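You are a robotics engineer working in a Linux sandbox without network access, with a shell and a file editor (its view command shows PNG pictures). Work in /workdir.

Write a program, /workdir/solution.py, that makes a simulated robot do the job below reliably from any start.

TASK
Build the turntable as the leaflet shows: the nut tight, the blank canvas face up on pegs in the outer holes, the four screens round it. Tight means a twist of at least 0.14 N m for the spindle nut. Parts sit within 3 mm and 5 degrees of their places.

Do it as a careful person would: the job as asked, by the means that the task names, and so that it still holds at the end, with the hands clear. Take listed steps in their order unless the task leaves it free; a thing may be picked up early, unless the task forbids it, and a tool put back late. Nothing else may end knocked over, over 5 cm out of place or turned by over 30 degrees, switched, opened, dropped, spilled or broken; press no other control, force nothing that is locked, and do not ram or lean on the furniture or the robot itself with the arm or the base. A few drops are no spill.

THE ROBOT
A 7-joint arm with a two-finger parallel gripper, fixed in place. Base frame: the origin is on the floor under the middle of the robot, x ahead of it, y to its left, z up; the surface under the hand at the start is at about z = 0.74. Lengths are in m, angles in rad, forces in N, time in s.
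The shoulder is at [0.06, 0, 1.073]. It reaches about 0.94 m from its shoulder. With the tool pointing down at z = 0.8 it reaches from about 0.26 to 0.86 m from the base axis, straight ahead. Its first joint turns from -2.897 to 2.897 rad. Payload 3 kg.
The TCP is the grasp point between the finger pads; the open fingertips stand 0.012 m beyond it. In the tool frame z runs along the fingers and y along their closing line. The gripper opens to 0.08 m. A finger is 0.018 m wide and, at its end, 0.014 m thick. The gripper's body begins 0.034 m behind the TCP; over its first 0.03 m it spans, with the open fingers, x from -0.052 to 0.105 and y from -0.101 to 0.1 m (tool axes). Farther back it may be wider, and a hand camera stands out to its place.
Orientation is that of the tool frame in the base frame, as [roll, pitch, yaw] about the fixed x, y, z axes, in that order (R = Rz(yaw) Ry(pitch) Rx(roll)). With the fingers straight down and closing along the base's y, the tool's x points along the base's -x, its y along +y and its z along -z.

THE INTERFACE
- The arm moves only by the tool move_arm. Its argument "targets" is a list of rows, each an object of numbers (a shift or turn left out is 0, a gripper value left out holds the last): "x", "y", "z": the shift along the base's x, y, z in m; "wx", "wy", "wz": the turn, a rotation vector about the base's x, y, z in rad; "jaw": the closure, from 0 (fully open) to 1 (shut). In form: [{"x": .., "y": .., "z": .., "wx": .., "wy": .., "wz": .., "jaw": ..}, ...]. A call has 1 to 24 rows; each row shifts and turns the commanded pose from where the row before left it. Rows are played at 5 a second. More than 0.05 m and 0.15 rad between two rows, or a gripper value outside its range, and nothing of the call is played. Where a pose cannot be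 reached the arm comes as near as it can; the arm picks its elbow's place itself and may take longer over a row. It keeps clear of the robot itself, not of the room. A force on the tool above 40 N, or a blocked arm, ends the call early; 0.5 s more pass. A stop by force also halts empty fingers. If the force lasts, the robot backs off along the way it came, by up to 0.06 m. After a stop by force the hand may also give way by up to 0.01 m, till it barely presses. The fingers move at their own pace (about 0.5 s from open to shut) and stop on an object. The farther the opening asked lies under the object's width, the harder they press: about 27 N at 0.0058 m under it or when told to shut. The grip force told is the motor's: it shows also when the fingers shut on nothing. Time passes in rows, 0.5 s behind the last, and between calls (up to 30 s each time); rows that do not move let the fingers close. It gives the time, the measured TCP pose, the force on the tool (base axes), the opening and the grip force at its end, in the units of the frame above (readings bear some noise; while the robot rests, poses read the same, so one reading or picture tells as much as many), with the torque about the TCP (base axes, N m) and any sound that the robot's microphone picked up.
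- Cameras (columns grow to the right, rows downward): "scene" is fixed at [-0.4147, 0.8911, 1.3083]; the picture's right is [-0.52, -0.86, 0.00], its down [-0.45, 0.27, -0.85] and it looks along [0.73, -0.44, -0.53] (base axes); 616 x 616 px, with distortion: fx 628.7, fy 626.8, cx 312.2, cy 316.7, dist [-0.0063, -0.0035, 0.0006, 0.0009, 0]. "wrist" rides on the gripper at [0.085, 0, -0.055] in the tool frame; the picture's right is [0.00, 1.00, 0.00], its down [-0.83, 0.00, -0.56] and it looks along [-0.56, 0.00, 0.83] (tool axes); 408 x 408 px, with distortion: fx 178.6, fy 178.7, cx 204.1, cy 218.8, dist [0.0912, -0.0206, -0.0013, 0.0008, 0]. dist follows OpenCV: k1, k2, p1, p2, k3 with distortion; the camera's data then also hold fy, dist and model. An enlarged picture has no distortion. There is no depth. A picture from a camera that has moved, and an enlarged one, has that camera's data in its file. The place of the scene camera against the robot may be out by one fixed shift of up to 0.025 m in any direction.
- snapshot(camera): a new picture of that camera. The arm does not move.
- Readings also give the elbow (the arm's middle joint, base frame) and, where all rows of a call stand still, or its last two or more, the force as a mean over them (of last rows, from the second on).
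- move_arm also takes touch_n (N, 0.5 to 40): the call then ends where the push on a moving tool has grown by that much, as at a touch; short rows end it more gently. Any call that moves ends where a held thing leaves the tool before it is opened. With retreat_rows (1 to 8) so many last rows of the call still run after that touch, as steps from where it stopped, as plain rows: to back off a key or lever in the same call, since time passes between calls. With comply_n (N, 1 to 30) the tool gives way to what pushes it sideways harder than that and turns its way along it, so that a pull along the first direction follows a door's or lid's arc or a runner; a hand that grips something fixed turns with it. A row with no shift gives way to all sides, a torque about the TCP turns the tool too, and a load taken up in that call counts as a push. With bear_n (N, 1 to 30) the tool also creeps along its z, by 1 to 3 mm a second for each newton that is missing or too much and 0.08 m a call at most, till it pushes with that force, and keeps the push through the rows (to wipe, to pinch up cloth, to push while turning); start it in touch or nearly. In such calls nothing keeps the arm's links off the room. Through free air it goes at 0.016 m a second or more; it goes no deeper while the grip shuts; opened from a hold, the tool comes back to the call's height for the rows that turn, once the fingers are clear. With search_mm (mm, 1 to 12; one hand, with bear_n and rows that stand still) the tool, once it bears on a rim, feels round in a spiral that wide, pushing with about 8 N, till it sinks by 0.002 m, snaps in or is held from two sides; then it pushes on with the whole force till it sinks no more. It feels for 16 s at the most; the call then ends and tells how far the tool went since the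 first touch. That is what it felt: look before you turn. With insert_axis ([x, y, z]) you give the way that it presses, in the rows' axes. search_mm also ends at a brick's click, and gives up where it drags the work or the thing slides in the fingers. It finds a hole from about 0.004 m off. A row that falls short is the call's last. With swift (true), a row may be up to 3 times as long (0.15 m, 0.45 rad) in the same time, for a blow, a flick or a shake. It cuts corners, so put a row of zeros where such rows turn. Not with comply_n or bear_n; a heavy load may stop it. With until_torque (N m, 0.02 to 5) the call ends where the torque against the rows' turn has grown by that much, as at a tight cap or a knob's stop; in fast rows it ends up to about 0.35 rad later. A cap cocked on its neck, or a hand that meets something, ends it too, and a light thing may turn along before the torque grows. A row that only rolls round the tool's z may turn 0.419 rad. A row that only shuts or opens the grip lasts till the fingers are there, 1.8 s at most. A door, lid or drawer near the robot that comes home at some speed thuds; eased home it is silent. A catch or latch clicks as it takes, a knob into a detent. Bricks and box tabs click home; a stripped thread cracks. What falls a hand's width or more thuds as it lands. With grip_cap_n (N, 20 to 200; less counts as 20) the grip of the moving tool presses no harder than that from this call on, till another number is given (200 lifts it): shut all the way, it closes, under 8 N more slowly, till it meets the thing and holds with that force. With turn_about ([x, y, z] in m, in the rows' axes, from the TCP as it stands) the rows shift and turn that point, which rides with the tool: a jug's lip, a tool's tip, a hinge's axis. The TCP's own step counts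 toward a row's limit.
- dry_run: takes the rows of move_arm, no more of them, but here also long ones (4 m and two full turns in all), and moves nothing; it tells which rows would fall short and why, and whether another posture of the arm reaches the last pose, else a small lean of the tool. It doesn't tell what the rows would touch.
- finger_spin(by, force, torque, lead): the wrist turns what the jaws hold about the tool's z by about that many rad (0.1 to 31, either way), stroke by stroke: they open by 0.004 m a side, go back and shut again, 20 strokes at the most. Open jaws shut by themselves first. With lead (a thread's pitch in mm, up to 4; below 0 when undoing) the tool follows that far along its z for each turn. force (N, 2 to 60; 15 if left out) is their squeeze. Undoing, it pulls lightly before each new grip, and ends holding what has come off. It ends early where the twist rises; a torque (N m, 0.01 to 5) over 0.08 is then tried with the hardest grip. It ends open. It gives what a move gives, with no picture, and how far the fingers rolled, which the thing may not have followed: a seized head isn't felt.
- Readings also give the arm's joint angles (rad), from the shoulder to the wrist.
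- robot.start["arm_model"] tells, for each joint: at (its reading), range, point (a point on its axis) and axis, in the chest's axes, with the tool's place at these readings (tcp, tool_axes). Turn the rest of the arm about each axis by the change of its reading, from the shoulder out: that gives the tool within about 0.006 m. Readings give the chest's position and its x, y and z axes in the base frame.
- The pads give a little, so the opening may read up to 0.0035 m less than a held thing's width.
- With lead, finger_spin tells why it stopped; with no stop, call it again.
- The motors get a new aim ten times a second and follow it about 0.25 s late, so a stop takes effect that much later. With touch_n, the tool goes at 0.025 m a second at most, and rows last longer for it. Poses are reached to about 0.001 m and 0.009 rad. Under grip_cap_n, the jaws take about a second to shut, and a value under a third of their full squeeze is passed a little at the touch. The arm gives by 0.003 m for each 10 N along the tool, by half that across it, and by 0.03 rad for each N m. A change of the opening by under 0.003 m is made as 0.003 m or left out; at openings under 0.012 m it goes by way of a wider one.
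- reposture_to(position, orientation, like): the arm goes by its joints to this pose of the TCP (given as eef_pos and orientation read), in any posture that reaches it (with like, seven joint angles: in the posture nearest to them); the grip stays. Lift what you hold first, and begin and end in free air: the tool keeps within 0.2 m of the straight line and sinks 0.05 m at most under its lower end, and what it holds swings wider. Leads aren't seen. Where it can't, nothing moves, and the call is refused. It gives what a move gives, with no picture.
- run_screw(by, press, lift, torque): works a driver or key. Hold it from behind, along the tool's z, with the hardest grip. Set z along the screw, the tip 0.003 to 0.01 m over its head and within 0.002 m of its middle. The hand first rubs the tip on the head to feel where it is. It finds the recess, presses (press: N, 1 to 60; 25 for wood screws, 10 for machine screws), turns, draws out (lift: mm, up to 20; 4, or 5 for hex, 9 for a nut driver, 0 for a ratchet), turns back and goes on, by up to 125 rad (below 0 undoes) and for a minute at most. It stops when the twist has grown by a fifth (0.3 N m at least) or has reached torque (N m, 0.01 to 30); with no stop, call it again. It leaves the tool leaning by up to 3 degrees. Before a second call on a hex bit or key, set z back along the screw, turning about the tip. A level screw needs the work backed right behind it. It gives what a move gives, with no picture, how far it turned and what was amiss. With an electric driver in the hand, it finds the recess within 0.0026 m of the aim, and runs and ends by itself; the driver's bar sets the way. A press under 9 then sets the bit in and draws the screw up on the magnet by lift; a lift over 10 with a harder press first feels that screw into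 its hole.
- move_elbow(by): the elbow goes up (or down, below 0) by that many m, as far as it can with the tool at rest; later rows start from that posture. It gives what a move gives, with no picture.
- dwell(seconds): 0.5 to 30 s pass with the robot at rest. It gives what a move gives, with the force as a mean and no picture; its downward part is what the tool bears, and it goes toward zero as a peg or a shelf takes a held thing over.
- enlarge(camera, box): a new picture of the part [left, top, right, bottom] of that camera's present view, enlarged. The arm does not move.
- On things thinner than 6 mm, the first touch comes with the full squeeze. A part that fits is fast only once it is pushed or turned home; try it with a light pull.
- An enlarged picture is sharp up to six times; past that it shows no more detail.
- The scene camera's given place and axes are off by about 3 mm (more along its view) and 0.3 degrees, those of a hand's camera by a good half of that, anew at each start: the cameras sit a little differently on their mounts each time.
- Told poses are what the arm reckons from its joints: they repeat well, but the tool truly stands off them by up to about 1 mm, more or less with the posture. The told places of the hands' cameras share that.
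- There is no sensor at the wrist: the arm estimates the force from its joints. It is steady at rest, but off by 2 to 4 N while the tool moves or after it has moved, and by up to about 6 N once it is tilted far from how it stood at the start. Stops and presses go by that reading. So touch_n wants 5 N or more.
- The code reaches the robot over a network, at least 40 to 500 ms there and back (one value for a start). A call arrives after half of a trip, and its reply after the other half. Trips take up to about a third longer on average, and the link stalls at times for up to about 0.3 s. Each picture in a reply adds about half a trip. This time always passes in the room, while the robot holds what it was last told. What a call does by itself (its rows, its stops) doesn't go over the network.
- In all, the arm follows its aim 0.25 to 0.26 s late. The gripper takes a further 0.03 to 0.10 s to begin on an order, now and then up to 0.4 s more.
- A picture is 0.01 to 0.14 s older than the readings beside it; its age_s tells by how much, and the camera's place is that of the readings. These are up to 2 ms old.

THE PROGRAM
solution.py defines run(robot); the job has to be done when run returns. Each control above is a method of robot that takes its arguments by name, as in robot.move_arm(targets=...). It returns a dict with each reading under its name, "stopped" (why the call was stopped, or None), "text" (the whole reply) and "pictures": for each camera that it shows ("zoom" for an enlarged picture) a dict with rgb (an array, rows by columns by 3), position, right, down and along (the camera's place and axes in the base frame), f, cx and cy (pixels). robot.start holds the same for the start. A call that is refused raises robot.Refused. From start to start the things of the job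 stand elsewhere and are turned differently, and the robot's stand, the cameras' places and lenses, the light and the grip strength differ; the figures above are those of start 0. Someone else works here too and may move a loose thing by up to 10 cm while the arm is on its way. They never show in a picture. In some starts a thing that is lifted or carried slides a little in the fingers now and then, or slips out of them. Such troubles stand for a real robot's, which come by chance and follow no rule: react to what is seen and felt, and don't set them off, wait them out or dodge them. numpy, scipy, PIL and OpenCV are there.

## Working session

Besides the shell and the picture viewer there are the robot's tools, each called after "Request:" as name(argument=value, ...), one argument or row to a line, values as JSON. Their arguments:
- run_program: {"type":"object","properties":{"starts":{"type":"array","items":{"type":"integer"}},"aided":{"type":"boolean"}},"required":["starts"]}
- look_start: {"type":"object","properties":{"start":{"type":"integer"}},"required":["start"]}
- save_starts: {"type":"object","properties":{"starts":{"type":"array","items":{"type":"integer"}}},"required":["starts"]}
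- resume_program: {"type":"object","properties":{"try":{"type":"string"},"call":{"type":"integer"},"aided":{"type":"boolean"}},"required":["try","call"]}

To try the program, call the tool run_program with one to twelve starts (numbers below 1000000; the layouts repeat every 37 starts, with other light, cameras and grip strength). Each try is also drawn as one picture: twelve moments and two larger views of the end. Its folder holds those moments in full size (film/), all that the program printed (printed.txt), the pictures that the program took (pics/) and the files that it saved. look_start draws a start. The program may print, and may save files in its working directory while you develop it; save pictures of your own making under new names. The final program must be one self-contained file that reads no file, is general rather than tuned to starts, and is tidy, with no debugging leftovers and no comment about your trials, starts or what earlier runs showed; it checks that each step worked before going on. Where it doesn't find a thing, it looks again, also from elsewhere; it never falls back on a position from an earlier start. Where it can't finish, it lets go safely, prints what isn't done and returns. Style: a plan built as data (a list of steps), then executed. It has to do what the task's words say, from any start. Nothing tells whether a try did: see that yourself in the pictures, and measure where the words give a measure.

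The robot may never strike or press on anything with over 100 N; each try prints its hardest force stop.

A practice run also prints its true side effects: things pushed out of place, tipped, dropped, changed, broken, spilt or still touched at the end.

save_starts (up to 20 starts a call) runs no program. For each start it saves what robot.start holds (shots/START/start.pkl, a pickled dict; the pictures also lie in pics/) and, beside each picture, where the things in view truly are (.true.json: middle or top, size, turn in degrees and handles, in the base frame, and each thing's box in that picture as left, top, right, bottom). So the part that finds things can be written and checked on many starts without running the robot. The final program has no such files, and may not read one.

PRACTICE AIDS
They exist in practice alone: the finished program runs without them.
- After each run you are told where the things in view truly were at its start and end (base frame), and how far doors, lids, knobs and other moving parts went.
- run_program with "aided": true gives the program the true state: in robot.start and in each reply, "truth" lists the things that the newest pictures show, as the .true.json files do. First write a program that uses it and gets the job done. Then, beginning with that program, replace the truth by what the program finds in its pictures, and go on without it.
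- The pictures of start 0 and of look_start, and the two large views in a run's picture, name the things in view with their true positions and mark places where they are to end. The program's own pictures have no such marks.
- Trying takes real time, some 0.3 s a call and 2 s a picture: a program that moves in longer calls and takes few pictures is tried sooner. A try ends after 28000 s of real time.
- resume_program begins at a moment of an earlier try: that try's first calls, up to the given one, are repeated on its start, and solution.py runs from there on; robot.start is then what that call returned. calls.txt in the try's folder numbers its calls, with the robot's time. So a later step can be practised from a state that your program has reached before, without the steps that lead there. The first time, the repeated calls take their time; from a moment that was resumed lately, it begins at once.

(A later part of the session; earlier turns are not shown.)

View /workdir/dev/m.png

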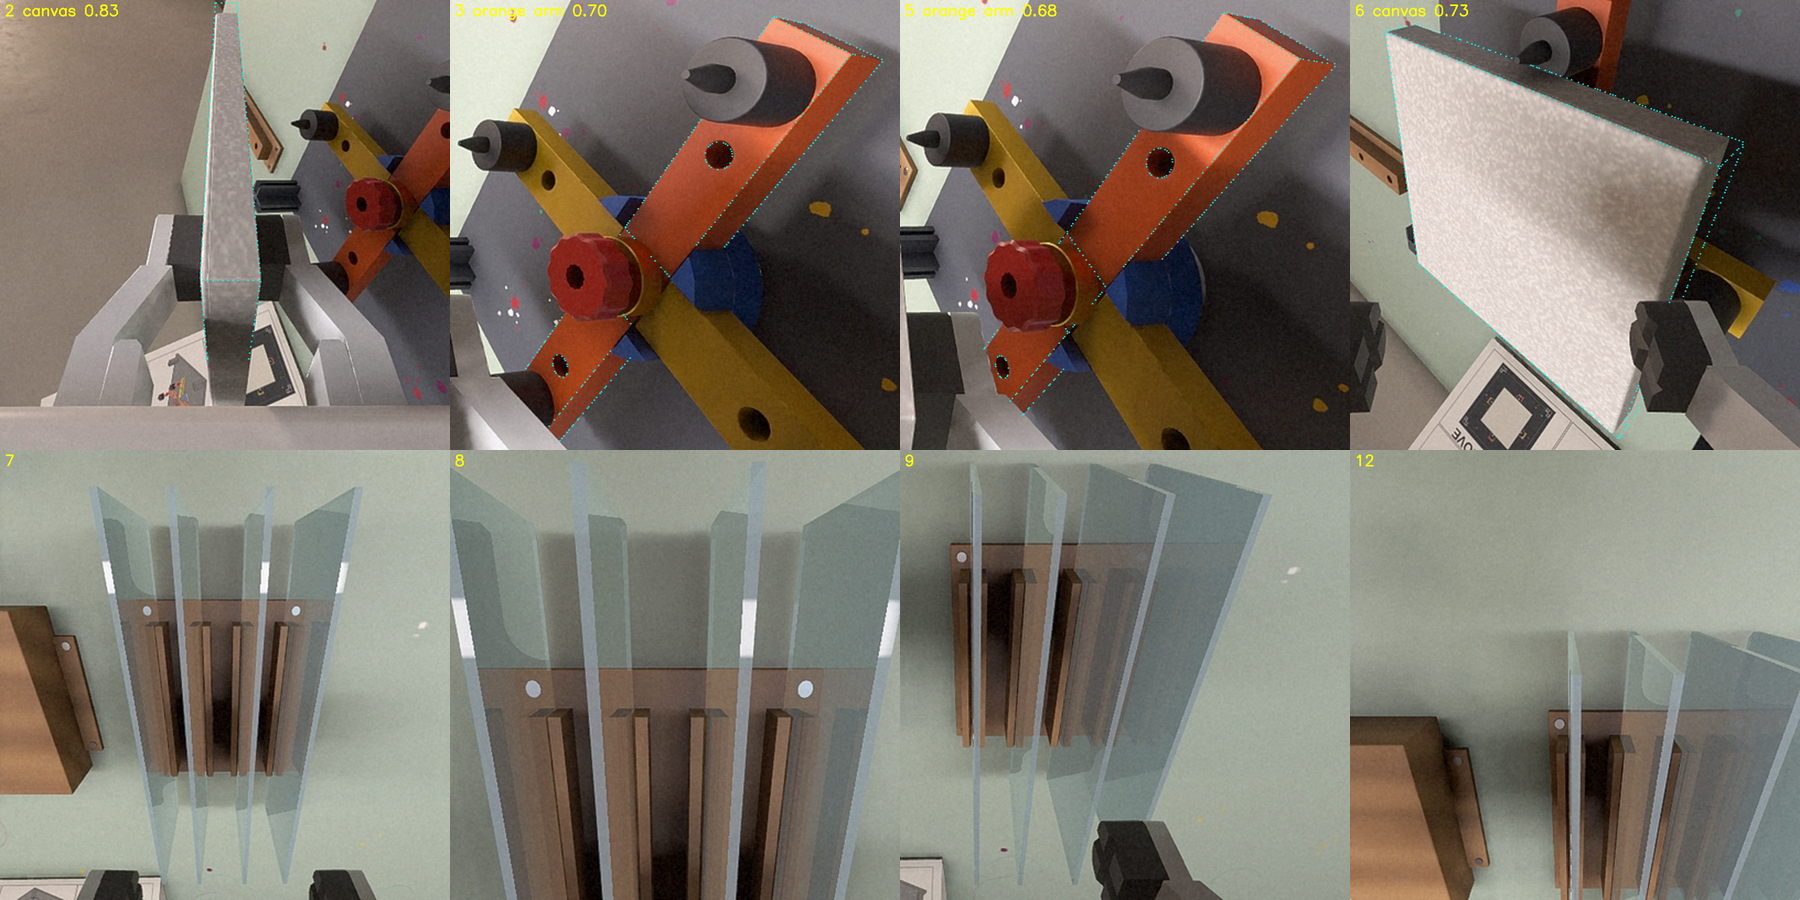

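```bash
cd /workdir && ls && ls src dev && wc -l src/*.py && cat src/a_head.py src/b_shapes.py
```

```text
__pycache__
dev
pics
runs
shots
solution.py
src
start0
dev:
L.py
V.py
blob.py
build.sh
e1.py
e2.py
e3.py
e4.py
e5.py
e6.py
e7.py
e8.py
e9.py
f1.py
fits.py
hook.py
kin.py
lib0.py
m.png
m2.png
meas.py
mont.py
plot.py
resume.py
shapefit.py
sheet0.png
sheet18.png
sheet27.png
sheet36.png
sheet9.png
show.py
t.py
t1.py
t2.py
t3.py
t4.py
t5.py
t6.py
t_find.py
t_plan.py
tab.py
tab.txt

src:
a_head.py
b_shapes.py
c_pictures.py
d_finding.py
e_arm.py
f_planning.py
g_handling.py
h_building.py
i_canvas.py
z_run.py
   91 src/a_head.py
  128 src/b_shapes.py
  181 src/c_pictures.py
  228 src/d_finding.py
  190 src/e_arm.py
  156 src/f_planning.py
  279 src/g_handling.py
  126 src/h_building.py
  109 src/i_canvas.py
   30 src/z_run.py
 1518 total
"""Builds the pouring turntable from its loose parts, guided by the wrist camera."""
import itertools
from dataclasses import dataclass, field

import cv2
import numpy as np
from scipy.spatial import ConvexHull, cKDTree
from scipy.spatial.transform import Rotation

MM = 0.001
DEG = np.pi / 180
TABLE = 0.74
UP = np.array([0.0, 0.0, 1.0])


class Trouble(Exception):
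    """A step did not have the effect that it should have."""


# ---------------------------------------------------------------- poses (4 x 4 matrices)

def shift(x=0.0, y=0.0, z=0.0):
    T = np.eye(4)
    T[:3, 3] = x, y, z
    return T


def turn(x=0.0, y=0.0, z=0.0):
    T = np.eye(4)
    T[:3, :3] = cv2.Rodrigues(np.array([x, y, z], float))[0]
    return T


def from_axes(x, y, z, origin):
    T = shift(*origin)
    T[:3, :3] = Rotation.from_matrix(np.transpose([x, y, z])).as_matrix()
    return T


def twist(six):
    return shift(*six[:3]) @ turn(*six[3:])


def untwist(T):
    return np.r_[T[:3, 3], Rotation.from_matrix(T[:3, :3]).as_rotvec()]


def inv(T):
    out = np.eye(4)
    out[:3, :3] = T[:3, :3].T
    out[:3, 3] = -T[:3, :3].T @ T[:3, 3]
    return out


def carry(T, points):
    return np.asarray(points) @ T[:3, :3].T + T[:3, 3]


def at(T):
    return T[:3, 3].copy()


def moved_to(T, point):
    out = T.copy()
    out[:3, 3] = point
    return out


def yaw_of(T):
    return np.arctan2(T[1, 0], T[0, 0])


def flat(x, y, z, yaw=0.0):
    return shift(x, y, z) @ turn(z=yaw)


def wrap(angle, period=2 * np.pi):
    return (angle + period / 2) % period - period / 2


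def unit(v):
    return v / np.maximum(np.linalg.norm(v, axis=-1, keepdims=True), 1e-12)


def grid(*axes):
    return np.stack(np.meshgrid(*axes, indexing="ij"), -1).reshape(-1, len(axes))


def pointing_down(point, heading, lean=0.0):
    """The tool with its camera looking along heading; lean swings the fingers that way."""
    return flat(*point, heading) @ turn(y=np.pi - lean)


# ---------------------------------------------------------------- shapes (sizes in mm)

def box(x, y, z):
    return grid(x, y, z) * MM


def lathe(*profile, centre=(0, 0), sides=36):
    """A convex solid of revolution from (radius, height) pairs."""
    a = np.arange(sides) * 2 * np.pi / sides
    return np.array([(centre[0] + r * c, centre[1] + r * s, z)
                     for r, z in profile for c, s in zip(np.cos(a), np.sin(a))]) * MM


def rim(radius, z, centre=(0, 0)):
    """The mouth of a hole, as a disc without thickness."""
    return lathe((radius, z - 0.01), (radius, z + 0.01), centre=centre)


def all_round(*solids):
    return [carry(turn(z=k * np.pi / 2), s) for k in range(4) for s in solids]


class Shape:
    """A union of convex solids, with points along its edges and over its skin."""

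    def __init__(self, *solids, marks=(), pitch=3 * MM):
        self.planes, self.balls, edges, skin = [], [], [], []
        for n, corners in enumerate([*solids, *marks]):
            hull = ConvexHull(corners)
            edges += self._edges(hull, pitch / 3)
            if n < len(solids):
                self.planes.append(np.unique(hull.equations.round(6), axis=0))
                middle = (corners.min(0) + corners.max(0)) / 2
                self.balls.append((middle, np.linalg.norm(corners - middle, axis=1).max()))
                skin += [self._fill(*corners[face], max(pitch, hull.area ** 0.5 / 40)) for face in hull.simplices]
        self.solids, self.corners = solids, np.concatenate(solids)
        self.points, self.runs, self.faces_a, self.faces_b = np.concatenate(edges, 1)
        self.sharp = (self.faces_a * self.faces_b).sum(1) < np.cos(25 * DEG)
        skin = np.concatenate([self.points[self.sharp], *skin])
        self.skin = skin[np.unique(np.round(skin / pitch * 1.2), axis=0, return_index=True)[1]]

    @staticmethod
    def _edges(hull, pitch):
        found, normals = [], hull.equations[:, :3]
        for face, (corners, others) in enumerate(zip(hull.simplices, hull.neighbors)):
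            for k, other in enumerate(others):
                if other > face and normals[face] @ normals[other] < 0.9999:
                    a, b = hull.points[np.delete(corners, k)]
                    count = int(np.ceil(np.linalg.norm(b - a) / pitch - 0.05))
                    points = a + np.outer((np.arange(count) + 0.5) / max(count, 1), b - a)
                    found.append(np.stack(np.broadcast_arrays(points, unit(b - a), normals[face], normals[other])))
        return found

    @staticmethod
    def _fill(a, b, c, pitch):
        steps = [np.linspace(0, 1, 2 + int(np.linalg.norm(end - a) / pitch)) for end in (b, c)]
        s = grid(*steps)
        return a + s[s.sum(1) < 1.001] @ [b - a, c - a]

    def hides(self, points, eye, shrink=0.2 * MM):
        """Which of the points lie behind or inside the shape, seen from eye (shape's frame)."""
        hidden = np.zeros(len(points), bool)
        rays = eye - points
        for planes, (middle, radius) in zip(self.planes, self.balls):
            near = np.flatnonzero(~hidden & (np.linalg.norm(np.cross(unit(rays), middle - points), axis=1) < radius))
            height = points[near] @ planes[:, :3].T + planes[:, 3] + shrink
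            rate = rays[near] @ planes[:, :3].T + 1e-12
            reach = -height / rate
            enter = np.where(rate < 0, reach, 0).max(1, initial=0)
            leave = np.where(rate > 0, reach, 1).min(1, initial=1)
            hidden[near] = enter < leave
        return hidden


def finger(side):
    """The pad, tip and shank of a shut finger as the camera sees them, in the tool's frame."""
    pad, tip = box((-8.8, 8.8), (0.05, 9.5), (-5.7, 9.45)), box((-8.8, 8.8), (9.5, 14.45), (-5.7, 9.5))
    shank = np.r_[box((-9, 9), (8, 15.5), (-5.7,)), box((-10.5, 10.5), (15, 26.5), (-23, -36))]
    return [solid * (1, side, 1) for solid in (pad, tip, shank)]


def post():
    """A corner post of the base: its core and the flared walls of its two slots."""
    walls = [np.r_[box((106.2, 118.2), (back, slot), (14, 59.3)), box((106.2, 118.2), (back, mouth), (64,))]
             for back, slot, mouth in ((118.2, 122.25, 120.4), (130.15, 126.1, 128.05))]
    return [box((118.3, 129.9), (118.3, 129.9), (14, 63.8)), *walls, *[wall[:, [1, 0, 2]] for wall in walls]]


def lug():
    foot = [(12.5, 12.5), (26, 12.5), (12.5, 26), (20.3, 20.3)]
    top = [(14.5, 14.5), (25, 14.5), (14.5, 25), (20.3, 20.3)]
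    return np.array([(*p, z) for ring, z in ((foot, 14), (foot, 28), (top, 32)) for p in ring]) * MM


def bar(notch):
    """An arm of the cross, with the heights between which its middle is solid."""
    halves = [box(ends, (-11.9, 11.9), (0, 14)) for ends in ((-97, -12.5), (12.5, 97))]
    holes = [rim(4.35, 14, (x, 0)) for x in (-80, -55, 55, 80)]
    return Shape(*halves, box((-12.5, 12.5), (-11.9, 11.9), notch), marks=[*holes, rim(6.55, notch[1])])


def slab(thickness):
    """The canvas, which gets thinner in a grip."""
    return Shape(box((-75, 75), (-75, 75), 8.5 + np.array([-0.5, 0.5]) * thickness / MM))


FINGERS = {side: Shape(*finger(side)) for side in (-1, 1)}
PALM = Shape(box((-32, 32), (-102, 102), (-125, -34)), pitch=20 * MM)
SPINDLE = Shape(lathe((6, 14), (6, 61.5), (5.1, 64)), lathe((4, 64), (4, 69.5), (3, 72)))
BASE = Shape(box((-140, 140), (-140, 140), (1, 13)), *all_round(*post()))
RING = Shape(lathe((20.9, 0), (20.9, 12)), marks=[rim(7.6, 12)])
HUB = Shape(lathe((28.9, 0), (28.9, 14)), *all_round(lug()), marks=[rim(6.4, 14)])
YELLOW, ORANGE = bar((0, 7)), bar((7, 14))
COLLAR = Shape(lathe((13.8, 0), (13.8, 9)), marks=[rim(7.5, 9)])
NUT = Shape(lathe((14.5, 4.6), (14.5, 14.2)), lathe((8, 0), (8, 4.6)), marks=[rim(4.15, 15)])
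PEG = Shape(lathe((11.95, -9.9), (11.95, 10)), lathe((2.55, -23), (4.05, -19.5), (4.05, -9.9)),
            lathe((4, 10), (4, 14.4), (1.25, 24.2)))
PEG_BODY = Shape(lathe((11.95, -9.9), (11.95, 10)))
CANVAS_THICK = 17 * MM
CANVAS = slab(CANVAS_THICK)
SCREEN = Shape(box((-116, 116), (-1.5, 1.5), (0, 105)))
HOLDER = Shape(box((-111, 111), (-21, 21), (0, 4)), box((-97, 97), (-12, 12), (4, 22)))
HOLDER_HOLES = grid((-81, -27, 27, 81), (0,), (22,)) * MM
STAND = Shape(box((-65, 65), (-35, 35), (-50, 0)), pitch=6 * MM)
RACK = Shape(*[box((-116, 116), (y - 1.5, y + 1.5), (0, 105)) for y in (-47.5, -17, 17, 47.5)], pitch=6 * MM)
LEAFLET = Shape(np.r_[box((-200, 200), (0, 180), (0,)), box((-200, 200), (150,), (260,))], pitch=9 * MM)
```

```bash
cd /workdir && cat src/c_pictures.py src/d_finding.py
```

```text
# ---------------------------------------------------------------- pictures and fits

@dataclass(eq=False)
class Thing:
    name: str
    shape: Shape
    pose: np.ndarray


def camera_pose(data):
    return from_axes(data["right"], data["down"], data["along"], data["position"])


class Picture:
    """An undistorted wrist picture with the tool's pose and the camera's mounting error."""

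    def __init__(self, data, mount, opening, error):
        self.rgb = np.float32(data["rgb"])
        self.f, self.centre = data["f"], np.array([data["cx"], data["cy"]]) - 0.5
        self.tool, self.mount, self.opening = camera_pose(data) @ inv(mount), mount, opening
        self.correct(error)
        self.held, self._tensors = [], {}

    def correct(self, error):
        self.camera = self.tool @ error @ self.mount
        self.eye = at(self.camera)

    def hand(self):
        fingers = [Thing("finger", shape, self.tool @ shift(y=side * self.opening / 2)) for side, shape in FINGERS.items()]
        return [Thing("palm", PALM, self.tool), *fingers]

    def project(self, points):
        local = (points - self.eye) @ self.camera[:3, :3]
        return self.centre + self.f * local[..., :2] / np.maximum(local[..., 2:], 1e-4)

    def on_level(self, pixels, z):
        rays = np.c_[(pixels - self.centre) / self.f, np.ones(len(pixels))] @ self.camera[:3, :3].T
        return self.eye + rays * ((z - self.eye[2]) / np.minimum(rays[:, 2:], -1e-3))

    def holds(self, pixels, margin=2):
        return ((pixels >= margin) & (pixels <= len(self.rgb) - 1 - margin)).all(-1)

    def sees(self, points, things=(), hand=True):
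        seen = self.holds(self.project(points))
        for thing in [*self.hand() * hand, *self.held, *things]:
            back, left = inv(thing.pose), np.flatnonzero(seen)
            seen[left] = ~thing.shape.hides(carry(back, points[left]), carry(back, self.eye))
        return seen

    def motion(self, points, frame):
        """Pixels moved by the points for a small shift and turn along the axes of frame."""
        axes = frame[:3, :3].T
        ways = np.concatenate([np.broadcast_to(axes, (len(points), 3, 3)),
                               np.cross(axes, (points - at(frame))[:, None])], 1)
        return (self.project(points[:, None] + 1e-5 * ways) - self.project(points)[:, None]) / 1e-5

    def tensor(self, blur):
        """Edge strength by direction (cosine and sine of twice its angle), 1 for a clear edge."""
        if blur not in self._tensors:
            smooth = cv2.GaussianBlur(self.rgb, (0, 0), 1.0)
            gx, gy = (cv2.Sobel(smooth, -1, *d, scale=1 / 8) for d in ((1, 0), (0, 1)))
            parts = np.dstack([(gx * gx - gy * gy).sum(2), 2 * (gx * gy).sum(2), (gx * gx + gy * gy).sum(2)])
            floor = 8 * np.percentile(parts[..., 2], 40) + 1.0
            local = cv2.GaussianBlur(parts[..., 2], (0, 0), 1.5)
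            strength = parts[..., :2] / (0.6 * parts[..., 2] + 0.4 * local + floor)[..., None]
            self._tensors[blur] = cv2.GaussianBlur(strength, (0, 0), blur) * max(1, blur / 1.6)
        return self._tensors[blur]


def sample(image, pixels):
    pixels = np.float32(pixels)
    return cv2.remap(image, pixels[..., 0], pixels[..., 1], cv2.INTER_LINEAR, borderMode=cv2.BORDER_REPLICATE)


def outline(thing, picture, others=(), spacing=4, hand=True):
    """The visible edge points of a thing, and the edges' normals in the picture."""
    shape = thing.shape
    to_eye = carry(inv(thing.pose), picture.eye) - shape.points
    front_a, front_b = (to_eye * shape.faces_a).sum(1) > 0, (to_eye * shape.faces_b).sum(1) > 0
    index = np.flatnonzero((front_a != front_b) | (front_a & shape.sharp))
    points = carry(thing.pose, shape.points[index])
    pixels = picture.project(points)
    along = unit(picture.project(carry(thing.pose, shape.points[index] + 1e-4 * shape.runs[index])) - pixels)
    keep = np.flatnonzero(picture.holds(pixels))
    keep = keep[picture.sees(points[keep], [thing, *others], hand)]
    cells = np.c_[pixels[keep] // spacing, np.abs(along[keep, 0]) > 0.7]
    keep = keep[np.unique(cells, axis=0, return_index=True)[1]]
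    return points[keep], along[keep, ::-1] * (1, -1)


def edge_offsets(picture, points, normals, reach):
    """How far along its normal the nearest clear edge lies from each point, and its weight."""
    steps = np.arange(-reach - 2, reach + 2.1, 0.5)
    lines = picture.project(points)[:, None] + steps[:, None] * normals[:, None]
    aside = (normals[:, ::-1] * (1, -1))[:, None]
    profile = sum(sample(picture.rgb, lines + k * aside) for k in (-1.5, -0.5, 0.5, 1.5)) / 4
    profile = cv2.GaussianBlur(profile, (9, 1), 1.4)
    slope = np.linalg.norm(profile[:, 2:] - profile[:, :-2], axis=2)
    steps, before, middle, after = steps[2:-2], slope[:, :-2], slope[:, 1:-1], slope[:, 2:]
    clear = middle ** 2 / (middle ** 2 + (2.5 * np.percentile(slope, 30) + 1) ** 2)
    merit = (middle >= before) * (middle > after) * clear * middle ** 0.5 * np.exp(-(steps / reach) ** 2)
    best = np.arange(len(points)), merit.argmax(1)
    bend = np.minimum(before[best] - 2 * middle[best] + after[best], -1e-6)
    offsets = steps[best[1]] + 0.25 * np.clip((before[best] - after[best]) / bend, -2, 2)
    return offsets, clear[best] ** 2 * (merit[best] > 0)


def measure(thing, picture, frame, reach, others=(), hand=True):
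    """Equations that tie a small move of the thing to the edges near its outline."""
    points, normals = outline(thing, picture, others, hand=hand)
    if not len(points):
        return []
    rows = (picture.motion(points, frame) * normals[:, None]).sum(2)
    return [(rows, *edge_offsets(picture, points, normals, reach))]


def scan(thing, pictures, moves, frame, others=(), blur=2.0, hand=True):
    """The share of the outline that lies on edges, for each small move (six numbers in frame)."""
    total, count = np.zeros(len(moves)), 0
    for picture in pictures:
        points, normals = outline(thing, picture, others, 4 + 2 * blur, hand)
        if len(points):
            pixels = picture.project(points) + np.tensordot(moves, picture.motion(points, frame), (1, 1))
            doubled = np.c_[normals[:, 0] ** 2 - normals[:, 1] ** 2, 2 * normals[:, 0] * normals[:, 1]]
            total += ((sample(picture.tensor(blur), pixels) * doubled).sum(2) * picture.holds(pixels, 0)).sum(1)
            count += len(points)
    return total / max(count, 1)


def solve(rows, offsets, weights, spread, strayed, tolerance):
    """A robust least-squares step, held back by the expected spread of each unknown."""
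    step = np.zeros(len(spread))
    for scale in (2.0, 1.4, 1.0, 1.0):
        agree = weights / (1 + ((offsets - rows @ step) / (scale * tolerance)) ** 2) ** 2
        scaled = rows * spread
        normal = scaled.T @ (scaled * agree[:, None]) / 4 + np.eye(len(spread))
        step = spread * np.linalg.solve(normal, scaled.T @ (agree * offsets) / 4 - strayed / spread)
    return step


def fit(thing, pictures, spread, others=(), axes=None, reaches=(6, 4, 3, 2, 2)):
    """Moves the thing onto its edges in the pictures; returns the share of them that agree.

    spread tells how far it may be off along and about the axes (those of the base by default).
    """
    spread, strayed, share = np.maximum(spread, 1e-7), np.zeros(6), 0.0
    for reach in reaches:
        frame = moved_to(np.eye(4) if axes is None else axes, at(thing.pose))
        found = sum((measure(thing, picture, frame, reach, others) for picture in pictures), [])
        if not found:
            return 0.0
        rows, offsets, weights = map(np.concatenate, zip(*found))
        step = solve(rows, offsets, weights, spread, strayed, reach / 2)
        strayed += step
        thing.pose = frame @ twist(step) @ inv(frame) @ thing.pose
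        share = np.mean(weights * (np.abs(offsets - rows @ step) < 1.5))
    return share


def camera_error(pictures):
    """The camera's mounting error in the tool's frame, from pictures of the fingers."""
    for picture in pictures:
        picture.correct(np.eye(4))
    frame, spread = shift(z=3 * MM), np.r_[[2 * MM] * 3, [0.002] * 3]
    moves = np.c_[grid(*[np.arange(-6, 6.1, 0.6) * MM] * 3), np.zeros((21 ** 3, 3))]
    scores = sum(scan(finger, [p], moves, p.tool, blur=3, hand=False) for p in pictures for finger in p.hand()[1:])
    strayed, steps = np.zeros(6), moves[scores.argmax()]
    hand = np.eye(4)
    for reach in (8, 6, 4, 3, 2, 2):
        strayed += steps
        hand = frame @ twist(steps) @ inv(frame) @ hand
        found = []
        for picture in pictures:
            picture.correct(inv(hand))
            for finger in picture.hand()[1:]:
                found += measure(finger, picture, picture.tool @ frame, reach, hand=False)
        rows, offsets, weights = map(np.concatenate, zip(*found))
        steps = solve(rows, offsets, weights, spread, strayed, reach / 2)
    return inv(hand), np.mean(weights * (np.abs(offsets) < 1.5))


# ---------------------------------------------------------------- finding things

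# Ranges of purpleness, warmth and brightness (logarithms), all counted from the table's.
COLOURS = {
    "table": ((-0.09, 0.06), (-0.15, 0.3), (-0.8, 0.5)),
    "white": ((0.07, 0.35), (-0.25, 0.15), (0.03, 3)),
    "paper": ((0.09, 0.35), (-0.15, 0.25), (-0.3, 3)),
    "glass": ((0.04, 0.2), (-0.4, 0.1), (-0.7, 0.0)),
    "grey": ((0.14, 0.45), (-0.3, 0.05), (-1.5, -0.25)),
    "black": ((0.05, 0.5), (-0.25, 0.3), (-5, -0.6)),
    "blue": ((0.1, 1.2), (-3, -0.5), (-3, 1)),
    "wood": ((-0.15, 0.35), (0.45, 1.15), (-2.5, 0.1)),
    "yellow": ((-4, -0.15), (0.7, 5), (-1.2, 1)),
    "brass": ((-3, -0.1), (0.3, 3), (-2, 1)),
    "orange": ((0.1, 0.9), (1.0, 3), (-2, 1)),
    "red": ((0.6, 3), (0.6, 3), (-3, 1)),
}
LYING = turn(y=np.pi / 2)


@dataclass(eq=False)
class Kind:
    """What a thing looks like: period is the turn that leaves it looking the same, 0 if it is round."""
    shape: Shape
    colour: str
    period: float
    level: float
    foot: float = 0.0


KINDS = {
    "base": Kind(BASE, "grey", np.pi / 2, 14 * MM),
    "canvas": Kind(CANVAS, "white", np.pi / 2, 17 * MM, 50 * MM),
    "leaflet": Kind(LEAFLET, "paper", 2 * np.pi, 0.0),
    "holder": Kind(HOLDER, "wood", np.pi, 10 * MM),
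    "rack": Kind(RACK, "glass", np.pi, 50 * MM, 6 * MM),
    "yellow arm": Kind(YELLOW, "yellow", np.pi, 12 * MM),
    "orange arm": Kind(ORANGE, "orange", np.pi, 12 * MM),
    "hub": Kind(HUB, "blue", np.pi / 2, 14 * MM),
    "slide ring": Kind(RING, "white", 0, 10 * MM),
    "nut": Kind(NUT, "red", 0, 12 * MM),
    "collar": Kind(COLLAR, "brass", 0, 7 * MM),
    "peg": Kind(PEG, "black", 0, -3 * MM, 23 * MM),
}


def kind_of(name):
    return KINDS[name.rstrip(" 1234")]


def lies(thing):
    return abs(thing.pose[2, 2]) < 0.6


def distance(thing, point):
    return np.linalg.norm(carry(thing.pose, thing.shape.skin) - point, axis=1).min()


def on_table(turning=True):
    """How far a thing that rests on something may be off."""
    return np.r_[5 * MM, 5 * MM, 0.5 * MM, 0, 0, 0.1 * bool(turning)]


def resting_poses(kind, place, known):
    """The ways in which a thing may rest at a place."""
    if kind.shape is HUB:
        return [place @ turn(z=yaw) for yaw in np.arange(0, kind.period, 6 * DEG)]
    if kind.shape is not PEG:
        return [place]
    for holder in (t for t in known if t.shape is HOLDER):
        for hole in carry(holder.pose, HOLDER_HOLES):
            if np.linalg.norm((hole - at(place))[:2]) < 14 * MM:
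                return [shift(*hole + 10 * MM * UP)]
    return [place, *[place @ flat(0, 0, -11 * MM, yaw) @ LYING for yaw in np.arange(0, np.pi, np.pi / 10)]]


def search_steps(thing, pictures, within, blur):
    pixel = min((np.linalg.norm(at(thing.pose) - p.eye) / p.f for p in pictures), default=1)
    return np.linspace(-within, within, 2 * min(int(within / (pixel * blur)) + 1, 20) + 1)


def snap(thing, pictures, others=(), within=6 * MM, turning=0.0, blur=2.0):
    """Moves the thing over the table to where its outline meets most edges."""
    steps = search_steps(thing, pictures, within, blur)
    x, y, yaw = grid(steps, steps, np.linspace(-turning, turning, 7 if turning else 1)).T
    moves, frame = np.c_[x, y, 0 * x, 0 * x, 0 * x, yaw], shift(*at(thing.pose))
    scores = scan(thing, pictures, moves, frame, others, blur)
    thing.pose = frame @ twist(moves[scores.argmax()]) @ inv(frame) @ thing.pose
    return scores.max()


def turn_cone_right(peg, pictures, others=()):
    """A peg's cone is black and its pin bright; turns it end for end if it was taken the other way."""
    ends = []
    for end in (1, -1):
        points = carry(peg.pose, grid((-1.5, 0, 1.5), (-1.5, 0, 1.5), (13 * end, 15 * end, 17 * end)) * MM)
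        body = Thing("body", PEG_BODY, peg.pose)
        shades = [sample(p.rgb, p.project(points)[None])[0, p.sees(points, [body, *others]), 1]
                  / sample(p.rgb, p.project(carry(peg.pose, PEG_BODY.skin * 0.7))[None])[0, :, 1].mean() for p in pictures]
        ends.append(np.mean(np.r_[np.concatenate(shades), [1.5] * 4]))
    if ends[0] > ends[1]:
        peg.pose = peg.pose @ turn(x=np.pi)


def fill(mask, pixels, value=1):
    cv2.fillConvexPoly(mask, cv2.convexHull(np.int32(np.clip(pixels, -1e5, 1e5) * 16)), value, shift=4)


class Survey:
    """Pictures of the table from above, and the search for things in them."""
    CELL, CORNER, SIZE = 3 * MM, np.array([-0.4, -0.8]), (480, 630)

    def __init__(self, pictures):
        mix = np.float32([(1, 1, 0), (-2, 0, 1), (1, -1, 0)])
        shades = [np.log(cv2.GaussianBlur(p.rgb, (0, 0), 0.8) + 3) @ mix for p in pictures]
        pixels = np.concatenate([cv2.blur(shade, (5, 5))[::8, ::8].reshape(-1, 3) for shade in shades])
        low, high = np.percentile(pixels[:, 0], (3, 13))
        table = np.median(pixels[(pixels[:, 0] > low) & (pixels[:, 0] < high)], axis=0)
        self.shades = {}
        for picture, shade in zip(pictures, shades):
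            bare = (np.abs(shade[..., :2] - table[:2]) < (0.05, 0.2)).all(2)
            if bare.mean() > 0.03:
                self.shades[picture] = shade - np.float32([*table[:2], np.median(shade[bare, 2])])
        bare = cv2.morphologyEx(np.uint8(self.plan_view("table", TABLE) > 0.5), cv2.MORPH_OPEN, np.ones((7, 7)))
        if not bare.any():
            raise Trouble("the table is not in sight")
        self.table = np.zeros(self.SIZE, np.uint8)
        fill(self.table, cv2.findNonZero(bare))

    @staticmethod
    def likeness(shade, colour):
        low, high = np.float32(COLOURS[colour]).T
        a, b, c = cv2.split(np.clip(np.minimum(shade - low, high - shade) * np.float32([25, 10, 7]) + 0.5, 0, 1))
        return a * b * c

    def plan_view(self, colour, z, known=()):
        """How well each cell of the level z has the colour, where no known thing covers it."""
        total = np.zeros((*self.SIZE, 2), np.float32)
        for picture, shade in self.shades.items():
            lens = np.array([(picture.f, 0, picture.centre[0]), (0, picture.f, picture.centre[1]), (0, 0, 1)])
            cells = np.transpose([(0, self.CELL, 0), (self.CELL, 0, 0), np.r_[self.CORNER, z] - picture.eye])
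            free = np.ones(shade.shape[:2], np.float32)
            for thing in known:
                for solid in thing.shape.solids:
                    fill(free, picture.project(carry(thing.pose, solid)), 0)
            free = cv2.erode(free, np.ones((5, 5)))
            total += cv2.warpPerspective(cv2.blur(np.dstack([self.likeness(shade, colour) * free, free]), (3, 3)),
                                         lens @ picture.camera[:3, :3].T @ cells, self.SIZE[::-1],
                                         flags=cv2.INTER_LINEAR | cv2.WARP_INVERSE_MAP)
        return total[..., 0] / np.maximum(total[..., 1], 0.8)

    def places(self, kind, known, count):
        """The poses at which the kind's colour fills its footprint best."""
        view = self.plan_view(kind.colour, TABLE + kind.foot + kind.level, known)
        half = int(np.linalg.norm(kind.shape.corners[:, :2], axis=1).max() / self.CELL) + 4
        yaws, scores = np.arange(0, kind.period or 1e-3, 5 * DEG), []
        if kind.shape is LEAFLET:
            yaws = np.arange(-135, 46, 5) * DEG
        for yaw in yaws:
            inside = np.zeros((2 * half + 1, 2 * half + 1), np.float32)
            fill(inside, carry(turn(z=yaw), kind.shape.corners)[:, 1::-1] / self.CELL + half)
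            around = cv2.dilate(inside, np.ones((7, 7))) - inside
            scores.append(cv2.filter2D(view, -1, inside / inside.sum() - 0.6 * around / around.sum()))
        best, poses = np.max(scores, axis=0) * self.table, []
        while len(poses) < count and best.max() > 0.08:
            i, j = np.unravel_index(best.argmax(), best.shape)
            yaw = yaws[np.argmax([score[i, j] for score in scores])]
            poses.append(flat(*self.CORNER + self.CELL * np.array([i, j]), TABLE + kind.foot, yaw))
            cv2.circle(best, (int(j), int(i)), max(6, half // 2), 0, -1)
        return poses

    def showing(self, thing):
        points = carry(thing.pose, thing.shape.skin[::7])
        return [p for p in self.shades if p.holds(p.project(points)).mean() > 0.1]

    def colour_share(self, thing, colour, others):
        """The share of the thing's visible skin that has the colour."""
        points, shares = carry(thing.pose, thing.shape.skin[::1 + len(thing.shape.skin) // 600]), [[0.0] * 10]
        for picture in self.showing(thing):
            likeness = self.likeness(sample(self.shades[picture], picture.project(points)[None]), colour)[0]
            shares.append(likeness[picture.sees(points, [thing, *others], hand=False)])
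        return np.concatenate(shares).mean()

    def settle(self, name, kind, place, known):
        """The thing that fits the pictures best at a place, and how well it does."""
        guesses = [Thing(name, kind.shape, pose) for pose in resting_poses(kind, place, known)]
        pictures = self.showing(guesses[0])
        near = [t for t in known if distance(t, at(place)) < 0.1]
        if kind.shape in (LEAFLET, RACK):
            snap(guesses[0], pictures, near, 40 * MM, 9 * DEG, blur=4)
        scores = [snap(thing, pictures, near, 9 * MM, 3 * DEG * (len(guesses) == 1)) for thing in guesses]
        results = []
        for k in np.argsort(scores)[::-1][:3]:
            thing = guesses[k]
            share = fit(thing, pictures, on_table(kind.period or lies(thing)), near, reaches=(4, 3, 2, 2))
            if kind.shape is PEG and lies(thing):
                turn_cone_right(thing, pictures, near)
            results.append((share * self.colour_share(thing, kind.colour, near) ** 0.5, thing))
        return max(results, key=lambda result: result[0])

    def find(self, name, known):
        """The thing of that name, apart from the known ones, or None."""
        kind = kind_of(name)
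        covering = [t for t in known if t.shape is not (HOLDER if kind.shape is PEG else BASE)]
        results = [self.settle(name, kind, place, known) for place in self.places(kind, covering, 3)]
        results = [(merit, thing) for merit, thing in results if not any(
            t.shape is thing.shape and np.linalg.norm(at(t.pose) - at(thing.pose)) < 18 * MM for t in known)]
        merit, thing = max(results, key=lambda result: result[0], default=(0, None))
        return thing if merit > 0.15 else None

    def free_spots(self, things, shoulder):
        """Places on the table within easy reach, those with most room round them first."""
        free = self.table.copy()
        for thing in things:
            fill(free, (carry(thing.pose, thing.shape.corners)[:, 1::-1] - self.CORNER[::-1]) / self.CELL, 0)
        room = np.minimum(cv2.distanceTransform(free, cv2.DIST_L2, 5) * self.CELL, 0.12).ravel()
        points = self.CORNER + self.CELL * grid(*map(np.arange, self.SIZE))
        radius = np.linalg.norm(points - shoulder[:2], axis=1)
        room *= (radius > 0.33) & (radius < 0.72)
        while room.max() > 0.035:
            yield points[room.argmax()]
            room[np.linalg.norm(points - points[room.argmax()], axis=1) < 0.06] = 0

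    def on_table(self, points):
        cells = np.clip(np.int32((points[:, :2] - self.CORNER) / self.CELL), 0, np.subtract(self.SIZE, 1))
        return cv2.erode(self.table, np.ones((9, 9)))[tuple(cells.T)].all()
```

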